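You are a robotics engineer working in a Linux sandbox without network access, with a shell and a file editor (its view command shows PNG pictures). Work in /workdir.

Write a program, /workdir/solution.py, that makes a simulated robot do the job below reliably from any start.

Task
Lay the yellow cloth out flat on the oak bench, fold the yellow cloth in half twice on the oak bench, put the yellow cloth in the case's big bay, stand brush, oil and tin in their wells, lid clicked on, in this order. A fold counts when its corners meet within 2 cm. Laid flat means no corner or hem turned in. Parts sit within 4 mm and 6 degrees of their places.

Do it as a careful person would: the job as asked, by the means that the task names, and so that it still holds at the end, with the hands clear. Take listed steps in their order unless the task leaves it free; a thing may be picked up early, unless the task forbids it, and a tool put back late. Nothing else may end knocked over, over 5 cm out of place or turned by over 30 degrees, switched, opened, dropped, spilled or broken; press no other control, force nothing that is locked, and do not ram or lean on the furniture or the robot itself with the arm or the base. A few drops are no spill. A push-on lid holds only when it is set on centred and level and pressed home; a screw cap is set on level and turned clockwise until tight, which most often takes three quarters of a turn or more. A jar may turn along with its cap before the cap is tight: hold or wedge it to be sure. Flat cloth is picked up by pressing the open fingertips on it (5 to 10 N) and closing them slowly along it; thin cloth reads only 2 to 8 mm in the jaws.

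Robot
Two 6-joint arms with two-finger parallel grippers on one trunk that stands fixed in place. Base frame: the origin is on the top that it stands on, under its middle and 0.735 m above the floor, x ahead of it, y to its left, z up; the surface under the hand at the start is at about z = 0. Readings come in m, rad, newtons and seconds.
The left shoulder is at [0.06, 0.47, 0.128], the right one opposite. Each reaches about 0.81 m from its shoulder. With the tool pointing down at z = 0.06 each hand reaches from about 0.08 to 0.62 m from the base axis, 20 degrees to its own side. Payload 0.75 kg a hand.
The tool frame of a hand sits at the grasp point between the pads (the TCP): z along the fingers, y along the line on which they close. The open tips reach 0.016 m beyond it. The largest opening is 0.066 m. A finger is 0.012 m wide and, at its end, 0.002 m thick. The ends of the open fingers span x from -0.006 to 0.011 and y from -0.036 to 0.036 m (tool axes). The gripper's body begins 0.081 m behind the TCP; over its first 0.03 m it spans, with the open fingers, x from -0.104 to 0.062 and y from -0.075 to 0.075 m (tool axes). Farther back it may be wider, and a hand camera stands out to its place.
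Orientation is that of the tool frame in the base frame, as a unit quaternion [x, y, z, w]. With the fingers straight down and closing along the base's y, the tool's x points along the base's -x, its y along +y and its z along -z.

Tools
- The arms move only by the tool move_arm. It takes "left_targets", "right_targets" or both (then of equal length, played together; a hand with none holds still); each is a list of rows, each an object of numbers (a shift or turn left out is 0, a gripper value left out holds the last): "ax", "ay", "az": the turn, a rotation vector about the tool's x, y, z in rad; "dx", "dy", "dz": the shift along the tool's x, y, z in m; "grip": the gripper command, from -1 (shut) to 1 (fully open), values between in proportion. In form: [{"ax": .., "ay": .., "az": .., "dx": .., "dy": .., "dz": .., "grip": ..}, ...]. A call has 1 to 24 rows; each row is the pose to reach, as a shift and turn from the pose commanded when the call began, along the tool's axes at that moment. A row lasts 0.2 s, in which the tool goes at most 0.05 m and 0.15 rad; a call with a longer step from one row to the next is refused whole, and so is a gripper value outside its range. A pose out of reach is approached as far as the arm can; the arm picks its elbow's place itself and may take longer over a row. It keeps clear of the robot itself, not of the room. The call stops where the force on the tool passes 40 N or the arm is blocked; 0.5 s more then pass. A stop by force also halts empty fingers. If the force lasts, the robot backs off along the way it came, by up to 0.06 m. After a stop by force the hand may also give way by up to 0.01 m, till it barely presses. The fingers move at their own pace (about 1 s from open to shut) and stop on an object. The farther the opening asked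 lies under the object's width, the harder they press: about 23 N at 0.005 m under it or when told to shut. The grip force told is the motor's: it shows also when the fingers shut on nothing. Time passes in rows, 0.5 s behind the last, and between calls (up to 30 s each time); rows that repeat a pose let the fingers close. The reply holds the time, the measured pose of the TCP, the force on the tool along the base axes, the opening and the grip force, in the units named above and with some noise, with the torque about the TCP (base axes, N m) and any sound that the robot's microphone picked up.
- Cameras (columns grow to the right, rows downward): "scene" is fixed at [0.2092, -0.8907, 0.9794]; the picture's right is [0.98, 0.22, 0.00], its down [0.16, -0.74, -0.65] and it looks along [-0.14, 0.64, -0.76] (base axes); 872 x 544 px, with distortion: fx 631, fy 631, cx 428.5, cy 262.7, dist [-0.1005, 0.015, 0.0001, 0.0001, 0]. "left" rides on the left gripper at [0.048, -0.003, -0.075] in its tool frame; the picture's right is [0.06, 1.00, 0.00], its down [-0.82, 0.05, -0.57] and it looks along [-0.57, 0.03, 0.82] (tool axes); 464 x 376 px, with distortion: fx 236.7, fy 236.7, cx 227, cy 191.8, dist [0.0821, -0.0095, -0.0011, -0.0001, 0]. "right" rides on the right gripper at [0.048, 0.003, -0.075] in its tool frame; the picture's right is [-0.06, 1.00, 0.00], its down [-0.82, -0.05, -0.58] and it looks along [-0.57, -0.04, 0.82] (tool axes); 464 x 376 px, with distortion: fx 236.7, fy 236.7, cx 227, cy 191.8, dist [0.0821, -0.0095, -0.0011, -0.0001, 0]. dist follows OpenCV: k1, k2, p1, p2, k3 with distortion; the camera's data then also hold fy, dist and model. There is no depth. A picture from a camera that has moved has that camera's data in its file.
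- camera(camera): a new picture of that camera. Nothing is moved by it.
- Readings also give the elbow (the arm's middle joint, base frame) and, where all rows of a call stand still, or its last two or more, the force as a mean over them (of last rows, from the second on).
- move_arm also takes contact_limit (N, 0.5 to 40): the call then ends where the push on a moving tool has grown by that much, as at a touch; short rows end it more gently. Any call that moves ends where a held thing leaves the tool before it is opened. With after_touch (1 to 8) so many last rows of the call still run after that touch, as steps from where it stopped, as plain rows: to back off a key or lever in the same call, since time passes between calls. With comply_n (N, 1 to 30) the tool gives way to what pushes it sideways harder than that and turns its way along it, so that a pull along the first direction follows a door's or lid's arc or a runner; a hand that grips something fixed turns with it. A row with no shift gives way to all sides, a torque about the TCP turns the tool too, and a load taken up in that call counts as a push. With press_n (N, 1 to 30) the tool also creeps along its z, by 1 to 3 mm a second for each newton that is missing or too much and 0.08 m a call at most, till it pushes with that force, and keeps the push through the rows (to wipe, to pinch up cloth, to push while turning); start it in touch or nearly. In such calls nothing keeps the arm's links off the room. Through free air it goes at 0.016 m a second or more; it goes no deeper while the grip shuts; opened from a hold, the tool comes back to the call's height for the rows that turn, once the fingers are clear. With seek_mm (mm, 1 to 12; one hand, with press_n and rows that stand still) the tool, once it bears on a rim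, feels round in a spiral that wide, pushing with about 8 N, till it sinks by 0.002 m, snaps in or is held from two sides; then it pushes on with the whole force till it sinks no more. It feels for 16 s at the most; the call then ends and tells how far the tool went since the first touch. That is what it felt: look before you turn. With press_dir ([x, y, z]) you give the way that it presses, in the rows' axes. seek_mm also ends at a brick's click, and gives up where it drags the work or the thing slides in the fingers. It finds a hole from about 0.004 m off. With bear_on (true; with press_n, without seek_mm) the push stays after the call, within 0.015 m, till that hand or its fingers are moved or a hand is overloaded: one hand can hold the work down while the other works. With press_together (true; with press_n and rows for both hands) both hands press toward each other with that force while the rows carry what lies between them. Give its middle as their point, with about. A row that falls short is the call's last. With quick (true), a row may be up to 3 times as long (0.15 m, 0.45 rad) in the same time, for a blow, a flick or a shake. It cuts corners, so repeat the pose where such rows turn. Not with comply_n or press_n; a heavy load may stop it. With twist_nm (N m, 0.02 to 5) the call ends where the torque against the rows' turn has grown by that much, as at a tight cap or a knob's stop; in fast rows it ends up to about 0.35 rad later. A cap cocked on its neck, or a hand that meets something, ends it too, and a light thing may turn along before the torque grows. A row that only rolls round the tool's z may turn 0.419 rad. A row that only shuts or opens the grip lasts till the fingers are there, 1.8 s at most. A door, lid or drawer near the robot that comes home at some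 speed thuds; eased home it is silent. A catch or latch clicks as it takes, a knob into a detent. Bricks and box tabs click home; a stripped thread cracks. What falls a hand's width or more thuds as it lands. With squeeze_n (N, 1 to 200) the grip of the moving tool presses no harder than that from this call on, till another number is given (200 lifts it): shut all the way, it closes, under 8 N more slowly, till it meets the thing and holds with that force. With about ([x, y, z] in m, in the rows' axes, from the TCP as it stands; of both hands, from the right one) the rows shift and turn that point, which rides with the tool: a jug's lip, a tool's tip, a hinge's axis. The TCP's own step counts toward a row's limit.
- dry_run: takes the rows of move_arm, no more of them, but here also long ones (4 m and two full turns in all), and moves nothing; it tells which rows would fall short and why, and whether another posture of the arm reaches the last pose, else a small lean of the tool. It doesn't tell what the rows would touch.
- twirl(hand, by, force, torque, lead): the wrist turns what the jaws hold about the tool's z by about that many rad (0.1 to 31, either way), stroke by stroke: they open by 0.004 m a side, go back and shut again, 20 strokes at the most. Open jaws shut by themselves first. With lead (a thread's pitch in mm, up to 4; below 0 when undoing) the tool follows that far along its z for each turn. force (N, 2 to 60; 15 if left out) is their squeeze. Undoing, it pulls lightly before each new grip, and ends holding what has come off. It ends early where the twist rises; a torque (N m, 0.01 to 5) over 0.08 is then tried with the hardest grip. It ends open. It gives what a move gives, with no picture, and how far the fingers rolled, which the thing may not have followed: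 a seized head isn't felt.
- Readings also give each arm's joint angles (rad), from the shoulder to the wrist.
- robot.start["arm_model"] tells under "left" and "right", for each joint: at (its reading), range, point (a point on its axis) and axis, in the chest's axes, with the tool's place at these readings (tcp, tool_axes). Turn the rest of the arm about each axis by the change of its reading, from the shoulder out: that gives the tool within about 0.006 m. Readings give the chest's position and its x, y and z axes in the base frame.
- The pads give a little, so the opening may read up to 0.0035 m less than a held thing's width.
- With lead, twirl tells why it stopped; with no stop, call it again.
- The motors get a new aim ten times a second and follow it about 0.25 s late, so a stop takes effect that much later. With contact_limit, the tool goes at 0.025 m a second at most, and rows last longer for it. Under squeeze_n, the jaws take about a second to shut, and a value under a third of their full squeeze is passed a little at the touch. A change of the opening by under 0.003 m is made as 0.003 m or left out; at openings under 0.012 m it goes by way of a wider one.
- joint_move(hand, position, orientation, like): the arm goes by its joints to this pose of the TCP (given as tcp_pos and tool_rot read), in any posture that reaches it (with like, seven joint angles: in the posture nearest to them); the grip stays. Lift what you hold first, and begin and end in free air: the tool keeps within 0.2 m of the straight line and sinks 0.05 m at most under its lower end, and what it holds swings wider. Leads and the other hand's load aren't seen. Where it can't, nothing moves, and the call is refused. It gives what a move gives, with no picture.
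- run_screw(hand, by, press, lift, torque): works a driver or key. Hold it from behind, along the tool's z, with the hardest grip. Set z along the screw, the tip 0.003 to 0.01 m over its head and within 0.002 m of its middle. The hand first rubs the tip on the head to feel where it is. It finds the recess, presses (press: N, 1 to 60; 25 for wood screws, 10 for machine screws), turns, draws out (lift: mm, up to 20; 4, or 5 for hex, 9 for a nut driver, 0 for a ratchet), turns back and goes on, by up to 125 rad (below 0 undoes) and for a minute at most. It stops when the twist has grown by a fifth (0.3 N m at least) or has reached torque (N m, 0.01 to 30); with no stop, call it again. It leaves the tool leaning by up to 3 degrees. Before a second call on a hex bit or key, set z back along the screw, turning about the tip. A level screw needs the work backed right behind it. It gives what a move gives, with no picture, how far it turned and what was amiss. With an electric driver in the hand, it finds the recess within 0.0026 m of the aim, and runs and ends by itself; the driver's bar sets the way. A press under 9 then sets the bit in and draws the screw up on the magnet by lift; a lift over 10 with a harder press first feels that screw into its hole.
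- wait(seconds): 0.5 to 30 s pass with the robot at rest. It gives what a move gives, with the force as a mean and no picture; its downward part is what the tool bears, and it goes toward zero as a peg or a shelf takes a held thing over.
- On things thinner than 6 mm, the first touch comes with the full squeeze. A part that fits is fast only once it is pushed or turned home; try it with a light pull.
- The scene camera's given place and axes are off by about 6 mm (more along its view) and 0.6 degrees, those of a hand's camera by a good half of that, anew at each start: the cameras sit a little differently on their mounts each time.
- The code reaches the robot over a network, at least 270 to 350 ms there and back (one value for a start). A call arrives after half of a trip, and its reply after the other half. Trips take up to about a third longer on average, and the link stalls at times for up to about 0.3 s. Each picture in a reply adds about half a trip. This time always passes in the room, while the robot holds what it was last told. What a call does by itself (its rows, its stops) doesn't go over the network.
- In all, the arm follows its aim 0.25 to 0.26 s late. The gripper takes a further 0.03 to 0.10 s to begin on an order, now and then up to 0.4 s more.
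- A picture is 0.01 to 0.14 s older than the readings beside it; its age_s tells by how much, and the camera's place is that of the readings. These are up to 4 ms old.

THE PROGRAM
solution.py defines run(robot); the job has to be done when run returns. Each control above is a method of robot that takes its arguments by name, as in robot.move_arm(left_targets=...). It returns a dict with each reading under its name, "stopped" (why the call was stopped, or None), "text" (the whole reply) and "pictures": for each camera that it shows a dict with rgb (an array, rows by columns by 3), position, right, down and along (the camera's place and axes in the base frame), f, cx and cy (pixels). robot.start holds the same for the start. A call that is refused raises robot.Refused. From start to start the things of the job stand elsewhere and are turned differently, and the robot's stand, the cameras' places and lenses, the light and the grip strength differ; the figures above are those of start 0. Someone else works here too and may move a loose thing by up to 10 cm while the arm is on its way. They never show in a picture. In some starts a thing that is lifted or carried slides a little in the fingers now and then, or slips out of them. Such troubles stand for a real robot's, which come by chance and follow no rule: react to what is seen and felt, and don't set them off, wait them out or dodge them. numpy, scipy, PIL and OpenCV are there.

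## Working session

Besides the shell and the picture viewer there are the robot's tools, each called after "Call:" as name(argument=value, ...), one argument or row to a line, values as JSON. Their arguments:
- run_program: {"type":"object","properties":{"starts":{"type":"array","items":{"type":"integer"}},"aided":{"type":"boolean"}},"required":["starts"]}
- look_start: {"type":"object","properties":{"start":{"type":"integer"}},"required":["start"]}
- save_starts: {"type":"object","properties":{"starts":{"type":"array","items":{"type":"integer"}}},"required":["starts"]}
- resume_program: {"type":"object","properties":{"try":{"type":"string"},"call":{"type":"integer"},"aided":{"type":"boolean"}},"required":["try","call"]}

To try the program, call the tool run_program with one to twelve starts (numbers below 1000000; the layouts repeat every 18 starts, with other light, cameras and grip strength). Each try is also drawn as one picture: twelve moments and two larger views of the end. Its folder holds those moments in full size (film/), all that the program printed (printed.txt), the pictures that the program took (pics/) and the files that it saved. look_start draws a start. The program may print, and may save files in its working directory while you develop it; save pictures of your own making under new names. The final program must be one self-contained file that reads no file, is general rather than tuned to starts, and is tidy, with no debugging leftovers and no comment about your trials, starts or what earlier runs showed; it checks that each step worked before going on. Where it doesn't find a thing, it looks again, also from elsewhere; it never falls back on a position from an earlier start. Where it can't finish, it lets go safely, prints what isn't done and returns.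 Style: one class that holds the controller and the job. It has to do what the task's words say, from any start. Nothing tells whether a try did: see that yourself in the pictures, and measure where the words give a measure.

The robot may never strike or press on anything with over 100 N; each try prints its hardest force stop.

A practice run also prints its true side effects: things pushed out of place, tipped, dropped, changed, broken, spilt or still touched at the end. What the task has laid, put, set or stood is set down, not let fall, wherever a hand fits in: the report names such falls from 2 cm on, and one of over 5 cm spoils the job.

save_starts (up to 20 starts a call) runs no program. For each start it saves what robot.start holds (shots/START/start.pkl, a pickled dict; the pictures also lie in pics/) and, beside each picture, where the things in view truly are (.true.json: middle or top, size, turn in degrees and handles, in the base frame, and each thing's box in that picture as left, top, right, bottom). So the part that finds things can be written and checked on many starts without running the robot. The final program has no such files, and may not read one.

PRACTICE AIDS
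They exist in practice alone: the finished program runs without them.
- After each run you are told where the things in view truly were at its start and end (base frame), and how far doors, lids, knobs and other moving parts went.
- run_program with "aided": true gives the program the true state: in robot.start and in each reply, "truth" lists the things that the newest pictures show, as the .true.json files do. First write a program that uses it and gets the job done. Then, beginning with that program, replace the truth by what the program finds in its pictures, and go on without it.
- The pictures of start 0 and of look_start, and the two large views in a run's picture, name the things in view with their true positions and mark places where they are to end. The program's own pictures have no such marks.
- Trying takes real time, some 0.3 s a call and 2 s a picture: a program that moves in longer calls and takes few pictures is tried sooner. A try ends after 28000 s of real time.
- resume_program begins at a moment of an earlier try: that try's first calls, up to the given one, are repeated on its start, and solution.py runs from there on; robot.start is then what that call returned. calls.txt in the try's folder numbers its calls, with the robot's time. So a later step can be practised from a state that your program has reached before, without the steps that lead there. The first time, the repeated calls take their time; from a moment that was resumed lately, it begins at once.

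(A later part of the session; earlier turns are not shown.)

```bash
cd /workdir/dev; cat parts/40_cloth_do.py
```

```text
    # ------------------------------------------------------------------ handling the cloth

    def press_way(self, hand):
        """The way to press, in the rows' axes, so that the soft arm pushes straight down."""
        arm = self.arms[hand]
        outward = unit(self.pose(hand)[0][:2] - SHOULDERS[hand])
        return (arm.command[1].T @ unit(at(-0.3 * outward, -1.0))).tolist()

    def holds_cloth(self, *hands):
        return all(0.0004 < self.opening(hand) < 0.02 for hand in hands)

    def plan_bite(self, hand, tip, sense, avoid=None, floor=0.0):
        """A pinch at a tip of the cloth's outline: one finger beside the cloth, the other on it; or None.

        The hand tilts about its closing line where it must.
        """
        waist = heading(tip.point - SHOULDERS[hand])
        yaw = waist + wrap(tip.inward + sense * np.pi / 2 - waist)
        for tilt in (0.0, 0.15, -0.15, 0.3, -0.3, 0.4, -0.4, 0.5, -0.5, 0.6, -0.6):
            bite = SimpleNamespace(**vars(tip), yaw=yaw, tilt=tilt)
            self.aim_bite(bite, bite.point, bite.layers)
            poses = [(at(xy, floor + z), bite.rotation) for xy, z in ((bite.spot, 0.0), (bite.spot, 0.05), (bite.grip, 0.0))]
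            if self.things_gap(*poses[0], bite.opening) > 0.005 and all(
                    self.slack(hand, *pose) > 0.05 and room_gap(*pose) > 0.012
                    and (avoid is None or hands_gap(pose, avoid) > 0.015) for pose in poses):
                return bite
        return None

    @staticmethod
    def aim_bite(bite, point, layers):
        """Set where the jaws come down and end, and how they roll as they close, so that the outer finger scrapes the bench."""
        bite.point = point
        bite.spot, bite.grip = (point + (share * bite.opening - bite.outside) * along(bite.inward) for share in (0.5, 1.0))
        bite.openings = np.linspace(bite.opening, 0.0, int(bite.opening / 0.006) + 1)
        rolls = (layers - 0.7) * PRESSED_LAYER / np.clip(bite.openings, 0.015, bite.opening - bite.outside - 0.006)
        bite.rotations = [hand_down(bite.yaw, bite.tilt * along(bite.yaw) + roll * (bite.outside > 0) * along(bite.inward))
                          for roll in rolls]
        bite.rotation = bite.rotations[0]

    def plan_bites(self, tips, senses):
        """Pinches for both hands (left, right), with a pose in which the left one waits for the right; or None."""
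        left, free = self.plan_bite("left", tips[0], senses[0]), self.plan_bite("right", tips[1], senses[1])
        if not left or not free:
            return None
        tip, toward = at(left.grip, 0.016), heading(tips[1].point - tips[0].point)
        best = None
        for lean, aside in [(0.0, 0.0), *product((0.35, 0.55, 0.75), (0.0, 0.6, -0.6, 1.1, -1.1))]:
            waiting = self.upright("left", tip, left.yaw, lean * along(toward + aside))
            clear = self.slack("left", tip, waiting) > 0.05 and min(room_gap(tip, waiting), self.things_gap(tip, waiting, 0.0)) > 0.01
            right = clear and self.plan_bite("right", tips[1], senses[1], (tip, waiting))
            cost = right and abs(left.tilt) + abs(right.tilt) + 0.2 * lean
            if right and (best is None or cost < best.cost):
                best = SimpleNamespace(left=left, right=right, waiting=waiting, cost=cost)
                if abs(right.tilt) <= abs(free.tilt):
                    break
        return best

    def sight_tip(self, hand, bite):
        """Where the hovering hand sees the tip that it is to pinch, or None."""
        view = self.look(hand)
        band = 0.018 if bite.pointed else 0.003
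        points = at(bite.point, 0.0) + grid((-0.03, 0.04), (-band, band + 0.0005), 0.001, LAYER) @ about_z(bite.inward).T
        yellow = sample(view.yellowness - view.redness, project(view, points)) > 0.34
        inside = np.flatnonzero(np.convolve(yellow.any(1), np.ones(8), "valid") == 8)
        if not len(inside):
            return None
        first = inside[0]
        if first == 0:
            return None if yellow[0].mean() > 0.5 else bite.point
        return points[first, int(round(np.nonzero(yellow[first:first + 3])[1].mean())), :2]

    def nip(self, hand, bite, floor=0.0):
        """Press the open fingertips down, close them toward the inner one and lift a little; says whether they hold cloth."""
        spot, rotation, opening = bite.spot, bite.rotation, bite.opening
        heights = (floor + 0.035, floor + 0.007 + PRESSED_LAYER * bite.layers)
        if self.go(hand, *[(at(spot, z), rotation, opening) for z in heights], step=0.008):
            return False
        position, axes = self.arms[hand].command
        rows = [(position + at((opening - now) / 2 * along(bite.inward), 0.0) - (turned - rotation) @ TIP,
                 turned @ rotation.T @ axes, now) for turned, now in zip(bite.rotations, bite.openings)]
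        if self.send({hand: rows[:1] * 4 + rows + rows[-1:] * 5}, press_n=8, press_dir=self.press_way(hand)):
            self.set_jaws([hand], [0.0] * 3)
        self.st(hand, 'closed')
        self.floor[hand] = self.pose(hand)[0][2] - floor - PRESSED_LAYER * bite.layers - 0.005 * abs(bite.tilt)
        self.go(hand, *[(at(bite.grip, floor + 0.02), rotation)] * 2)
        self.note("pinch", hand, bite.point, "yaw", round(bite.yaw, 2), "tilt", bite.tilt, self.holds_cloth(hand), self.opening(hand))
        if self.holds_cloth(hand):
            return True
        self.set_jaws([hand], [0.02] * 2)
        return False

    def pinch(self, hand, bite):
        """Look at a tip of the cloth from close above and take it, in up to three ways."""
        for again, extra in enumerate((0.0, -1.0, 1.5)):
            if self.travel(hand, at(bite.spot, 0.0) - 0.06 * bite.rotation[:, 2], bite.rotation, OPEN,
                           height=0.04 if again else 0.09):
                return False
            point = self.sight_tip(hand, bite)
            self.note("sighted", hand, None if point is None else ((point - bite.point) * 1000).round())
            if point is None:
                return False
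            bite.opening += 0.004 * bool(again)
            self.aim_bite(bite, point, bite.layers + extra)
            if self.nip(hand, bite):
                return True
        return False

    def take(self, bites):
        """Pinch with the left hand and then with the right; if either fails, both let go."""
        self.make_room("right", (at(bites.left.spot, 0.05), bites.left.rotation))
        for hand, bite in zip(HANDS, (bites.left, bites.right)):
            if not self.pinch(hand, bite):
                self.missed.append(bite.point)
                self.let_go(hand)
                if hand == "right":
                    self.set_down("left")
                return False
            if hand == "left":
                self.go("left", (at(bite.grip, 0.016), bites.waiting))
        return True

    def hang(self, bites, middle, span, yaws):
        """Lift the pinched cloth until it hangs from both hands, side by side over `middle`."""
        left, right = bites.left.grip, bites.right.grip
        start, angle, apart = (left + right) / 2, heading(left - right), norm(left - right)
        first = {"left": bites.left.yaw, "right": bites.right.yaw}
        self.move_pair(*[self.pair(start + share * (middle - start), apart + share * (span - apart), z,
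                                   {hand: first[hand] + share * (yaws[hand] - first[hand]) for hand in HANDS},
                                   angle + share * wrap(np.pi / 2 - angle))
                         for share, z in ((0.0, 0.05), (0.1, 0.13), (0.35, 0.22), (0.7, 0.3), (1.0, 0.34))], step=0.03)

    def set_down(self, *hands):
        """Lower these hands to the bench and let the cloth go."""
        self.move({hand: [(at(self.pose(hand)[0], 0.012), self.pose(hand)[1])] for hand in hands}, step=0.02)
        self.let_go(*hands)

    def let_go(self, *hands, rise=0.08):
        """Open the jaws a little where they are and draw the hands back."""
        self.set_jaws(hands, [min(OPEN, max(self.opening(hand) for hand in hands) + 0.014)] * 2)
        poses = {hand: self.pose(hand) for hand in hands}
        self.move({hand: [(tip - 0.025 * rotation[:, 2] + z * UP, rotation) for z in (0.005, rise)]
                   for hand, (tip, rotation) in poses.items()}, step=0.015)

    def smooth(self, hand, pin, yaw, way, z, first, last):
        """Press the fingertips down and open the jaws, so that one finger pins the cloth while the other draws it out that way.

        They come down from height `z`, with the pinning one at `pin`, and open from `first` to `last`.
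        """
        tip = at(pin + first / 2 * way, z)
        rotation = self.upright(hand, tip, yaw, SMOOTH_ROLL * way)
        if first:
            self.go(hand, (at(tip, self.pose(hand)[0][2]), rotation, first), (tip + 0.012 * UP, rotation, first), step=0.015)
        self.go(hand, (tip, rotation), step=0.008)
        position, axes = self.arms[hand].command
        openings = np.r_[[first] * 4, np.linspace(max(first + 0.006, 0.012), last, int((last - first) / 0.006)), last, last]
        self.send({hand: [(position + at((opening - first) / 2 * way, 0.0), axes, opening) for opening in openings]},
                  press_n=5, press_dir=self.press_way(hand))
        self.st(hand, 'smoothed')
        self.go(hand, *[(at(self.pose(hand)[0], z + rise), rotation) for rise in (0.015, 0.032 if first else 0.016)], step=0.015)

    def let_go_flat(self, outward, layers, spots=CORNER_SPOTS, floor=0.0, drawn=False):
        """Let go of flaps that are to fall {hand: outward}, and press out the arches which the pinches leave behind them.

        The inner fingers stay where they are as the jaws open. `spots` are how far outward the shut fingertips then press.
        """
        grips = {hand: self.pose(hand) for hand in outward}

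        def visit(stops, **options):
            ways = {hand: [] for hand in grips}
            for hand, (out, z, opening) in product(grips, stops):
                tip = at(grips[hand][0][:2] + out * outward[hand], floor + self.floor[hand] + z)
                ways[hand].append((tip, self.reachable(hand, tip, grips[hand][1]), opening))
            self.move(ways, **options)

        stack = LAYER * layers
        if drawn:
            for hand, (tip, rotation) in grips.items():
                way = unit(rotation[:2, 1]) * np.sign(rotation[:2, 1] @ outward[hand])
                self.smooth(hand, tip[:2], heading(-rotation[:, 0]), way, stack + 0.005, 0.0, 0.03)
        else:
            visit([(out, stack + 0.009, opening) for out, opening in ((0.002, 0.012), (0.008, 0.018), (0.013, 0.024), (0.014, 0.024))], step=0.01)
        self.C("opened")
        visit([(0.02, stack + 0.02, 0.024), (0.036, stack + 0.024, 0.024), (0.03, 0.055, 0.024)], step=0.008)
        self.C("released")
        visit([(spots[0], 0.055, 0.0)] * 2)
        for spot in spots:
            visit([(spot, z, 0.0) for z in (stack + 0.018, stack + 0.006, stack / 2 - 0.002, stack / 2 - 0.002, stack + 0.018)],
                  step=0.008, free=False)
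            self.C("ironed")
        visit([(spots[-1], 0.07, 0.02)])
        [self.pic(hand, 'ironed') for hand in grips if layers > 1]

    def pair(self, middle, span, z, yaws, angle=np.pi / 2, lean=(0.0, 0.0), splay=0.0):
        """Poses of both hands, `span` apart with the left one toward `angle`, leaning apart by `splay` as nearly as they can."""
        best = (-np.inf, None)
        for apart, both in product(sorted(np.arange(0.0, 0.75, 0.07), key=lambda value: abs(value - splay)), (0.0, 0.1, 0.2, 0.3)):
            poses = {}
            for hand, side in zip(HANDS, (1, -1)):
                tip = at(middle + side * span / 2 * along(angle), z)
                poses[hand] = (tip, self.upright(hand, tip, yaws[hand], lean - (both + side * apart) * along(angle)))
            gap = min(hands_gap(*poses.values()) - 0.025, *(room_gap(*pose) - 0.015 for pose in poses.values()))
            best = max(best, (gap - 0.01 * apart, poses), key=lambda entry: entry[0])
            if gap > 0:
                return poses
        return best[1]

    def move_pair(self, *pairs, **options):
        return self.move({hand: [pair[hand] for pair in pairs] for hand in HANDS}, **options)

    # ------------------------------------------------------------------ laying the cloth flat

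    def fetch(self, cloth):
        """Pinch the cloth wherever one hand gets at it, and lay it down in the middle of the bench.

        Folded cloth is taken toward its open side, where the top layer comes off the others.
        """
        cells = np.argwhere(cv2.erode(cloth.mask, disc(25)) if cloth.area > 0.015 else cloth.mask)
        for point in sorted(map_points(self.chance.permutation(cells)[:60]), key=lambda point: -point @ self.open_side):
            hand = "left" if point[1] > 0.0 else "right"
            local = (at(point, 0.0) - at(self.case, 0.0)) @ about_z(self.case[2])
            in_bay = (np.abs(local - BAY_MIDDLE)[:2] < BAY_HALF - 0.03).all()
            tip = cloth_tip(point, heading(cloth.middle - point), layers=2)
            tip.opening, tip.outside = 0.055, -0.001
            bites = [self.plan_bite(hand, tip, sense, floor=0.011 * in_bay) for sense in (1, -1)]
            bite = next((bite for bite in bites if bite), None)
            if bite and (in_bay or not self.ground(at(point, 0.0))):
                break
        else:
            raise Unfinished("the cloth lies where the hands cannot take it")
        self.park(other(hand))
        self.travel(hand, at(bite.spot, 0.08), bite.rotation, OPEN)
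        if self.nip(hand, bite, 0.007 * in_bay):
            away = unit(CLOTH_SPOT - bite.grip if norm(CLOTH_SPOT - bite.grip) > 0.1 else [-1.0, 0.0])
            tips = [at(bite.grip, 0.15), at((bite.grip + CLOTH_SPOT) / 2 - 0.05 * away, 0.3)] + [
                at(CLOTH_SPOT + ahead * away, z) for ahead, z in ((-0.07, 0.3), (0.0, 0.18), (0.06, 0.07), (0.09, 0.025))]
            self.go(hand, *[(tip, self.upright(hand, tip, bite.yaw)) for tip in tips], step=0.025)
            self.open_side = np.zeros(2)
        self.let_go(hand)
        self.last_round = SimpleNamespace(points=[], edge=False, area=0.0)

    def plan_stroke(self, k, stroke):
        """How one hand pins the cloth while a finger of the other strokes out over corner `k`; or None."""
        corners, plans = self.cloth.box.corners, []
        hand = "left" if corners[k][1] > self.cloth.middle[1] else "right"
        holder, waist = other(hand), heading(corners[k] - SHOULDERS[hand])
        for step, sense, lean, (pin_lean, pin_yaw) in product((1, -1), (1, -1), (0.35, 0.2, 0.1), PINS):
            hem, inward = corners[k] - corners[(k + step) % 4], unit(corners[(k - step) % 4] - corners[k])
            spot, *points = [at(corners[k] + ahead * unit(hem) + aside * inward, 0.0) for ahead, aside in stroke]
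            out = unit(points[-1] - points[0])[:2]
            pin = (spot, self.upright(holder, spot, heading(spot[:2] - SHOULDERS[holder]) + pin_yaw, pin_lean * out))
            rotation = self.upright(hand, at(corners[k], 0.06), waist + wrap(heading(out) + sense * np.pi / 2 - waist), lean * out)
            jaws = 0.014 * rotation[:, 1] * np.sign(rotation[:2, 1] @ out)
            path = [(point + jaws, rotation) for point in points]
            gap = min(0.02, self.slack(holder, *pin) / 5, room_gap(*pin), 3 * self.things_gap(*pin, 0.0),
                      *(min(self.slack(hand, *pose) / 5, room_gap(*pose), hands_gap(pose, pin), 3 * self.things_gap(*pose, 0.028))
                        for pose in path))
            if gap > 0.01 and jaws[2] > 0.001 and norm(hem) > 0.015 - stroke[0][0]:
                plans.append(SimpleNamespace(hand=hand, pin=pin, path=path,
                                             rating=gap + 2 * jaws[2] - 0.003 * pin_lean + 0.002 * self.chance.random()))
        return max(plans, key=lambda plan: plan.rating, default=None)

    def stroke_corners(self, corners, stroke):
        """Stroke these corners of the cloth's outline flat; says whether the hands could get at any."""
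        plans = [plan for plan in (self.plan_stroke(k, stroke) for k in corners) if plan]
        self.note("STROKES", len(corners), [(plan.hand, round(plan.rating, 3)) for plan in plans])
        for plan in plans:
            self.stroke(plan)
        return bool(plans)

    def stroke(self, plan):
        """Stroke a pleat, an arch or a flap that lies on top out of a corner."""
        hand, holder = plan.hand, other(plan.hand)
        (spot, pinning), (start, rotation) = plan.pin, plan.path[0]
        self.make_room(hand, plan.pin)
        self.travel(holder, spot + 0.04 * UP, pinning, 0.0, height=0.08)
        self.go(holder, (spot + 0.008 * UP, pinning), step=0.008)
        self.set_jaws([holder], [0.0] * 6, press_n=12, press_dir=self.press_way(holder), bear_on=True)
        self.travel(hand, start + 0.045 * UP, rotation, 0.028, height=0.08)
        self.pic(hand, 'before'); self.C('before')
        self.go(hand, (start + 0.01 * UP, rotation), step=0.008)
        tips = [plan.path[0][0]] * 3 + [tip for a, b in zip(plan.path, plan.path[1:]) for tip in np.linspace(a[0], b[0], 5)[1:]]
        position, axes = self.arms[hand].command
        self.send({hand: [(position + tip - start, axes, 0.028) for tip in tips]}, press_n=3, press_dir=self.press_way(hand))
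        self.st(hand, f'stroked, wanted {plan.path[-1][0]}'); self.C('stroked')
        self.go(hand, *[(at(tip, z), rotation) for tip, z in ((self.pose(hand)[0], 0.03), (plan.path[1][0], 0.07))], step=0.015)
        self.pic(hand, 'after')
        self.go(holder, (spot + 0.07 * UP, pinning, 0.02), step=0.015)
        self.C('after')

    def plan_spread(self, tips, middle, flip):
        """How the hands take these two tips (left, right) and turn to lay the cloth by them, or None.

        With `flip` it comes to lie on its other face.
        """
        across = tips[0].point - tips[1].point
        side = np.sign(cross(middle - tips[1].point, across)) * (-1 if flip else 1)
        swing = wrap(np.pi / 2 - heading(across))
        plans = []
        for senses in product((1, -1), repeat=2):
            bites = self.plan_bites(tips, senses)
            if bites:
                yaws = {hand: bite.yaw + swing + np.clip(wrap(heading([side, -sign]) - bite.inward - swing), -0.9, 0.9)
                        for hand, bite, sign in zip(HANDS, (bites.left, bites.right), (1, -1))}
                roll = max(abs(yaws["left"] + 1), abs(yaws["right"] - 1))
                if roll < 2.45:
                    plans.append(SimpleNamespace(bites=bites, yaws=yaws, side=side, tips=tips,
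                                                 cost=0.6 * bites.cost + 0.1 * roll + 0.5 * max(0, abs(swing) - 1.3)))
        return min(plans, key=lambda plan: plan.cost, default=None)

    def choose_spread(self, cloth, stalled):
        """The best two tips to spread the cloth by: like corners, an edge's length apart and on one side of it.

        Cloth that is open but for a corner is turned over, so that a corner tucked under it comes to lie on top.
        """
        last, flip = self.last_round, cloth.area > 0.088 and cloth.folds != 0
        gained = cloth.area > last.area + 0.012
        tips = self.cloth_tips(cloth)
        for tip in tips:
            if (stalled or cloth.area < 0.085) and any(norm(tip.point - point) < 0.05 for point in last.points):
                tip.score += -1.5 if not gained else 0.1 if last.edge else -0.5
            tip.score += 0.2 * self.chance.random() - sum(norm(tip.point - point) < 0.03 for point in self.missed[-4:])
        rated = []
        for two in combinations(tips, 2):
            two = sorted(two, key=lambda tip: -tip.point[1])
            across = two[0].point - two[1].point
            offsets = cross(unit(across), cloth.outline - two[1].point)
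            beyond = min(offsets.max(), -offsets.min())
            if norm(across) > 0.12:
                rated.append((two[0].score + two[1].score - 10 * beyond
                              - 5 * max(0, 0.29 - norm(across)) - 30 * max(0, norm(across) - 0.33), two))
        plans = []
        for rating, two in sorted(rated, key=lambda entry: -entry[0]):
            if plans and rating < max(score for score, _ in plans):
                break
            for order in (two, two[::-1]):
                plan = self.plan_spread(order, cloth.middle, flip) if order[0].point[1] > order[1].point[1] - 0.08 else None
                if plan:
                    plans.append((rating - plan.cost, plan))
        return max(plans, key=lambda entry: entry[0], default=(0, None))[1]

    def stretch(self, middle, span, z, yaws):
        """Draw the hands apart until the soft arms lag because the cloth is taut; returns the taut length."""
        least = 0.003
        while span < 0.335 and self.holds_cloth(*HANDS):
            span += 0.012
            self.move_pair(self.pair(middle, span, z, yaws), step=0.004, free=False)
            lag = span - norm(self.pose("left")[0] - self.pose("right")[0])
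            least = min(least, max(lag, 0.0))
            if lag - least > 0.006:
                return span - 1.8 * lag
        return span

    def spread(self, cloth, plan):
        """Take two tips, lift the cloth, stretch it and lay it down while drawing it along the bench."""
        if not self.take(plan.bites):
            return
        span = min(norm(plan.bites.left.grip - plan.bites.right.grip), 0.27)
        middle = CLOTH_SPOT + [0.06 * plan.side, 0.0]
        self.hang(plan.bites, middle, span, plan.yaws)
        span = self.stretch(middle, span, 0.34, plan.yaws)
        self.C(f"span {span:.3f} {self.opening('left')} {self.opening('right')}")
        y = CLOTH_SPOT[1] + max(0.0, span - 0.28) / 2
        stages = LAY_NEAR if plan.side > 0 else LAY_FAR
        holding = [hand for hand in HANDS if self.holds_cloth(hand)]
        if len(holding) == 1:
            hand, = holding
            self.park(other(hand))
            tips = [np.array([x, y, z]) for x, z in stages]
            self.go(hand, *[(tip, self.upright(hand, tip, plan.yaws[hand])) for tip in tips], step=0.025)
        elif holding:
            self.move_pair(*[self.pair(np.array([x, y]), span, z, plan.yaws, lean=np.array([2.5 * max(0, x - 0.48), 0.0]))
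                             for x, z in stages], step=0.02)
        edge = self.holds_cloth(*HANDS) and 0.245 < span < 0.305
        self.missed = []
        self.last_round = SimpleNamespace(points=[self.pose(hand)[0][:2] for hand in holding], edge=edge, area=cloth.area)
        if edge:
            self.let_go_flat({hand: unit([-plan.side, side]) for hand, side in zip(HANDS, (1, -1))}, 1)
        else:
            self.let_go(*(holding or HANDS))

    def stroke_open(self):
        """Stroke the blunt corners of a cloth that lies nearly flat, and once more if that has helped but not done."""
        for _ in range(2):
            blunt = self.cloth.box.blunt
            if not self.stroke_corners([k for k in np.argsort(-blunt)[:2] if blunt[k] > 0.011], HEM_STROKE):
                return
            if self.survey_cloth(CLOTH_SPOT) or self.cloth.box is None or self.cloth.box.blunt.sum() > blunt.sum() - 0.008:
                return

    def lay_flat(self):
        """Spread the cloth until it lies flat where the hands can fold it; says whether it does."""
        best, stalls = 0.0, 0
        for _ in range(ROUNDS):
            if self.cloth.box is not None and self.cloth.area > (0.084 if stalls else 0.091):
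                self.stroke_open()
            cloth = self.cloth
            if cloth.folds == 0 and self.plan_first_fold(cloth.box):
                return True
            on_bench = self.ground(np.c_[cloth.outline, np.zeros(len(cloth.outline))]).mean() < 0.3 * CASE_BLOCK
            folded = cloth.folds or self.open_side.any()
            plan = on_bench and not folded and stalls < 4 and self.choose_spread(cloth, stalls > 0)
            if plan:
                self.spread(cloth, plan)
            else:
                self.fetch(cloth)
            self.survey_cloth(CLOTH_SPOT)
            best = max(best, cloth.area) if plan else 0.0
            stalls = stalls + 1 if self.cloth.area < best + 0.003 else 0
        return False
```

```bash
cd /workdir/dev; cat parts/45_fold.py
```

```text
    # ------------------------------------------------------------------ folding

    def plan_first_fold(self, box):
        """How the hands take the two far corners of the flat cloth, or None."""
        ends = [box.tips[np.argmax(box.tips @ [1, side])] for side in (1, -1)]
        inward = heading(ends[0] - ends[1]) + np.pi / 2
        plans = [(0.8 * (left + right), self.plan_bites([cloth_tip(ends[0], inward + np.pi / 4 + left),
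                                                         cloth_tip(ends[1], inward - np.pi / 4 - right)], (1, -1)))
                 for left, right in product((0.0, 0.25, 0.5), repeat=2)]
        return min((plan for plan in plans if plan[1]), key=lambda plan: plan[0] + plan[1].cost, default=(0, None))[1]

    def corner_ahead(self, view, side):
        """The left (`side` 1) or right (-1) corner of the half that has been laid on the bench, or None."""
        cloth = self.map_cloth([view], LAYER)
        if cloth is None or (cloth.outline[:, 0] > TURNING_POINT[0] + 0.1).sum() < 30:
            return None
        k = np.where(cloth.outline[:, 0] > TURNING_POINT[0] + 0.1, cloth.outline @ [1.0, side], -np.inf).argmax()
        ring = project(view, edge_ring(at(cloth.outline[k], LAYER), 0.006, 12)[0])
        seen = in_picture(view, ring).all() and sample(view.robot, ring).max() < 0.5
        self.note("corner", view.camera, side, cloth.outline[k], seen, tip_angles(cloth.outline, 14)[k].round(2))
        return cloth.outline[k] if seen and tip_angles(cloth.outline, 20)[k] < 2.6 else None

    def lay_lower_half(self, yaws):
        """Draw the hanging cloth backwards over the bench; returns its trailing corners if they lie well."""
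        looking = {"left": -1.35, "right": 1.35}
        self.move_pair(*[self.pair(TURNING_POINT + [x, 0.0], FOLD_SPAN, z,
                                   {hand: yaws[hand] + share * (looking[hand] - yaws[hand]) for hand in HANDS},
                                   lean=np.array([0.2 * share, 0.0])) for x, z, share in LOWER_HALF], step=0.02)
        self.call("wait", seconds=0.5)
        views = [self.look(hand) for hand in HANDS]
        self.gaps('half')
        sighted = [[self.corner_ahead(view, side) for view in views[::side]] for side in (1, -1)]
        for left, right in product(*sighted):
            if left is not None and right is not None and abs(norm(left - right) - 0.305) < 0.025:
                return np.array([left, right])
        return None

    def take_to_fold(self, planner, folds):
        """Take the cloth as planned, looking at it anew after a miss; returns the pinches, or None."""
        for _ in range(3):
            bites = planner(self.cloth.box)
            if bites is None or self.take(bites):
                return bites
            if not self.survey_cloth(None, folds):
                break
        return None

    def first_fold(self):
        """Hang the cloth from an edge, lay its lower half down backwards and its upper half forwards onto it.

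        Says whether it then lies neatly folded.
        """
        bites = self.take_to_fold(self.plan_first_fold, 0)
        if bites is None:
            return False
        self.C("taken")
        swing = wrap(np.pi / 2 - heading(bites.left.grip - bites.right.grip))
        yaws = {"left": bites.left.yaw + swing, "right": bites.right.yaw + swing}
        self.hang(bites, TURNING_POINT + [0.3, 0.0], FOLD_SPAN, yaws)
        for tries_left in (2, 1, 0):
            corners = self.lay_lower_half(yaws)
            if corners is not None or not tries_left or not self.holds_cloth(*HANDS):
                break
            self.move_pair(*[self.pair(TURNING_POINT + [x, 0.0], FOLD_SPAN, z, yaws) for x, z in ((0.12, 0.28), (0.25, 0.35))])
        if corners is None or not self.holds_cloth(*HANDS):
            self.move_pair(self.pair(TURNING_POINT, FOLD_SPAN, 0.012, yaws), step=0.02)
            self.let_go(*HANDS)
            return False
        angle = heading(corners[0] - corners[1])
        forward, left = along(angle - np.pi / 2), along(angle)
        start = TURNING_POINT + [0.035, 0.0]
        target = corners.mean(0) - FIRST_INSET * forward
        turned = {hand: yaw + angle - np.pi / 2 for hand, yaw in yaws.items()}
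        self.move_pair(*[self.pair(start + share * (target - start), FOLD_SPAN, z, turned,
                                   np.pi / 2 + min(1, 2 * share) * (angle - np.pi / 2))
                         for share, z in ((0.35, 0.125), (0.6, 0.1), (0.82, 0.06), (0.96, 0.033), (1.01, 0.022))], step=0.02)
        self.move_pair(self.pair(target, FOLD_SPAN, 0.012, turned, angle), step=0.01)
        self.gaps('down'); self.st('left'); self.st('right')
        self.let_go_flat({"left": unit(forward + left), "right": unit(forward - left)}, 2, drawn=True)
        self.gaps('folded')
        self.open_side = forward
        if not self.survey_cloth(corners.mean(0) - 0.08 * forward, 1):
            return False
        off = TURNING_POINT[1] - self.cloth.middle[1]
        if not self.plan_second_fold(self.cloth.box):
            off = min(off, -0.016)
        if abs(off) < 0.015:
            return True
        way = np.sign(off) * left
        self.shove("left" if off > 0 else "right", self.cloth.middle + 0.11 * way, 1.1 * abs(off) * way)
        return self.survey_cloth(self.cloth.middle + abs(off) * way, 1)

    def plan_second_fold(self, box):
        """How the hands take the left end of the strip, at its open corners and at its fold; or None."""
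        taken, goals = ([np.argmax(box.corners @ [side, end]) for side in (1, -1)] for end in (1, -1))
        forward = heading(box.corners[goals].mean(0) - box.corners[taken].mean(0))
        if norm(box.corners[goals[0]] - box.corners[taken[0]]) < 0.28:
            return None
        plans = [(0.8 * (abs(left) + 0.3 * abs(right)),
                  self.plan_bites([cloth_tip(box.tips[taken[0]], forward - np.pi / 4 + left, 2, opening=0.05),
                                   cloth_tip(box.tips[taken[1]], forward + np.pi / 4 + right, 2)], (1, 1)))
                 for left, right in product((0.0, 0.2), (0.0, 0.15, 0.3, 0.45))]
        bites = min((plan for plan in plans if plan[1]), key=lambda plan: plan[0] + plan[1].cost, default=(0, None))[1]
        if bites:
            bites.goal, bites.forward = box.corners[goals[0]], forward
            self.note("PLAN", [(round(b.yaw, 2), b.tilt, round(b.inward - forward, 2)) for b in (bites.left, bites.right)])
        return bites

    def corner_beneath(self, guess):
        """Where the left hand, just short of it, sees the strip's open corner; `guess` if it has no clear sight."""
        view = self.look("left")
        points = at(guess, 2 * LAYER) + grid((-0.05, 0.05), (-0.05, 0.05), 0.001, 0.0)
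        pixels = project(view, points)
        seen = in_picture(view, pixels) & (sample(view.robot, pixels) < 0.5)
        yellow = (seen & (sample(view.yellowness - view.redness, pixels) > 0.34)).astype(np.uint8)
        beyond = cv2.morphologyEx(yellow, cv2.MORPH_OPEN, disc(1)) * ((points - self.pose("left")[0])[..., :2] @ self.open_side)
        corner = points[beyond > beyond.max() - 0.002].mean(0)
        clear = beyond.max() > 0.018 and seen[norm(points - corner) < 0.005].mean() > 0.85
        self.note("beneath", guess, corner[:2], beyond.max().round(3), seen[norm(points - corner) < 0.005].mean().round(2)); self.gaps('beneath')
        return corner[:2] if clear and np.abs(corner[:2] - guess).max() < 0.045 else guess

    def second_fold(self):
        """Carry the strip's left end over to its right end and lay it down there; says whether it then lies folded.

        The end turns over on the way, so the jaws turn to let it trail from their other side.
        """
        bites = self.take_to_fold(self.plan_second_fold, 1)
        if bites is None:
            return False
        self.C("taken")
        forward, across = along(bites.forward), along(bites.forward + np.pi / 2)
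        start, span = (bites.left.grip + bites.right.grip) / 2, norm(bites.left.grip - bites.right.grip) + 0.013

        def carry(middle, z, share, lean=0.0, splay=0.0):
            yaws = {hand: bite.yaw - share * (wrap(bite.inward - bites.forward) + side * np.pi / 4)
                    for hand, bite, side in zip(HANDS, (bites.left, bites.right), (-1, 1))}
            self.move_pair(self.pair(middle, span, z, yaws, heading(across), lean * forward, splay), step=0.013)

        carry(start + 0.02 * forward, 0.035, 0.0)
        carry(start + 0.06 * forward, 0.075, 0.2)
        goal, self.open_side = bites.goal, unit(forward + across)
        for short, *stop in FOLD_ARC:
            carry(goal - (SECOND_INSET + [short, span / 2]) @ [forward, across], *stop)
            if 0.0 < short < 0.04:
                goal = self.corner_beneath(goal)
        self.settle(*HANDS, within=0.0015, tries=2)
        self.gaps('down'); self.st('left'); self.st('right'); self.pic('left', 'down')
        ways = {}
        for hand, outward in (("left", unit(forward + across)), ("right", unit(forward - across))):
            grip, rotation = self.pose(hand)
            tips = [(at(grip[:2] + out * outward, z + self.floor[hand]), opening) for out, z, opening in UNROLL]
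            ways[hand] = [(tip, self.reachable(hand, tip, rotation), opening) for tip, opening in tips]
        self.move(ways, step=0.008)
        self.gaps('folded'); self.pic('left', 'opened'); self.pic('right', 'opened')
        self.survey_cloth(goal - 0.075 * (forward + across), 2)
        return self.cloth.box is not None and self.cloth.area < 0.034

    def make_ready(self):
        """Turn the second fold toward the case and stroke the open corners flat; says whether the cloth then lies neatly folded."""
        corner = self.cloth.box.corners[np.argmax(self.cloth.box.corners @ self.open_side)]
        self.smooth_toward(corner, unit(corner - self.cloth.middle), (0.11, 0.06))
        spin = wrap(self.case[2] + np.pi / 2 - self.edge_toward(np.pi / 2)[1])
        self.shove("right", self.cloth.middle + np.clip((PACKET_SPOT - self.cloth.middle) / 2, -0.025, 0.025), np.zeros(2), spin)
        self.open_side = along(self.case[2] + 0.75 * np.pi)
        self.survey_cloth(PACKET_SPOT, 2)
        if self.cloth.box is not None:
            self.stroke_corners([np.argmax(self.cloth.box.corners @ self.open_side)], CROSS_STROKE)
        return self.survey_cloth(self.cloth.middle, 2) and self.skew() < self.leeway

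    def smooth_toward(self, corner, way, distances):
        """Smooth the folded cloth out toward its open corners, pinning it at these distances from them."""
        hand, waist = "right", heading(corner - SHOULDERS["right"])
        yaw = min((waist + wrap(heading(way) + side * np.pi / 2 - waist) for side in (1, -1)), key=lambda yaw: abs(yaw - waist))
        above = at(corner - distances[0] * way, 0.05)
        self.park(other(hand))
        self.travel(hand, above, self.upright(hand, above, yaw), 0.012, height=0.07)
        for distance in distances:
            self.smooth(hand, corner - distance * way, yaw, way, 0.013, 0.012, 0.064)
            self.gaps('smooth')

    def shove(self, hand, spot, shift, spin=0.0):
        """Press the open fingertips on the folded cloth, and draw or turn it on the bench."""
        rotation = self.upright(hand, at(spot + shift, 0.05), heading(spot - SHOULDERS[hand]) - spin / 2)
        self.park(other(hand))
        self.travel(hand, at(spot, 0.05), rotation, 0.06, height=0.08)
        self.go(hand, (at(spot, 0.012), rotation), step=0.008)
        for _ in range(2):
            position, axes = self.arms[hand].command
            self.send({hand: [(position + at(share * shift, 0.0), axes @ about_z(-share * spin), 0.06)
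                              for share in np.r_[0, 0, 0, np.linspace(0, 0.5, 13 if spin else 5), 0.5]]},
                      press_n=4, press_dir=self.press_way(hand))
            self.st(hand, 'shoved')
        tip, rotation = self.pose(hand)
        self.go(hand, (at(tip, 0.07), rotation), step=0.015)
        self.gaps('slid')

    def edge_toward(self, angle):
        """The middle of the folded cloth's edge that faces this way most nearly, and the way inward from it."""
        far, near = (self.cloth.box.corners[np.argmax(self.cloth.box.corners @ along(angle + side * np.pi / 4))] for side in (1, -1))
        return (far + near) / 2, heading(far - near) + np.pi / 2

    def stow(self):
        """Draw the cloth by its second fold over the case's wall into the bay; says whether it then lies there.

        A pinch at that fold takes all layers along, as one at an open edge does not.
        """
        hand = "right"
        self.park(other(hand))
        self.find_case()
        for _ in range(4):
            middle, inward = self.edge_toward(-np.pi / 2)
            bite = self.plan_bite(hand, cloth_tip(middle, inward, layers=4.5, pointed=False, opening=0.048), -1)
            if bite is None:
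                shift = PACKET_SPOT - self.cloth.middle
                self.shove(hand, self.cloth.middle + 0.04 * unit(shift), shift)
            elif self.pinch(hand, bite):
                break
            else:
                self.let_go(hand)
            if not self.survey_cloth(None, 2):
                return False
        else:
            return False
        self.go(hand, (at(bite.grip + 0.015 * along(inward), 0.055), bite.rotation), step=0.015)
        self.gaps('raised'); self.pic(hand, 'raised')
        start, goal = bite.grip, self.from_case(BAY_MIDDLE + [0.0, -0.058, 0.0])[:2]
        swing = wrap(self.case[2] + np.pi / 2 - inward)
        tips = [(at(start + [min(1, 2 * share), share] * (goal - start), z), min(1, 2 * share))
                for share, z in ((0.1, 0.06), (0.5, 0.06), (0.75, 0.055), (0.92, 0.04), (1.0, 0.024))]
        self.go(hand, *[(tip, self.upright(hand, tip, bite.yaw + share * swing)) for tip, share in tips], step=0.012)
        self.gaps('in')
        self.let_go_flat({hand: along(inward + swing + np.pi)}, 4, (0.0, 0.012), CASE_FLOOR)
        self.gaps('bay')
        return self.lies_in_bay()

    def lies_in_bay(self):
        """Look whether the cloth lies neatly folded between the bay's walls."""
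        cloth = self.map_cloth([self.find_case()], 0.012)
        if cloth is None:
            return False
        self.cloth, cloth.box = cloth, self.fit_box(cloth)
        local = (cloth.outline - self.case[:2]) @ about_z(self.case[2])[:2, :2]
        self.state_log(cloth, cloth.box, self.count_folds(cloth, cloth.box), 'bay')
        self.note("bay margin", (BAY_HALF - np.abs(local - BAY_MIDDLE[:2]).max(0)), "skew", self.skew())
        return (np.abs(local - BAY_MIDDLE[:2]) < BAY_HALF).all() and self.skew() < self.leeway

    def pack_cloth(self):
        """Lay the cloth flat, fold it twice and put it in the bay, starting over where a step has gone wrong."""
        for leeway in LEEWAYS:
            self.leeway = leeway
            self.survey_cloth()
            if self.lay_flat() and self.first_fold() and self.second_fold() and self.make_ready() and self.stow():
                if self.skew() > 1.0:
                    print("The cloth is in the bay, but its corners may not meet within 2 cm.")
                return
        raise Unfinished("the cloth could not be laid flat, folded and put in the bay")
```

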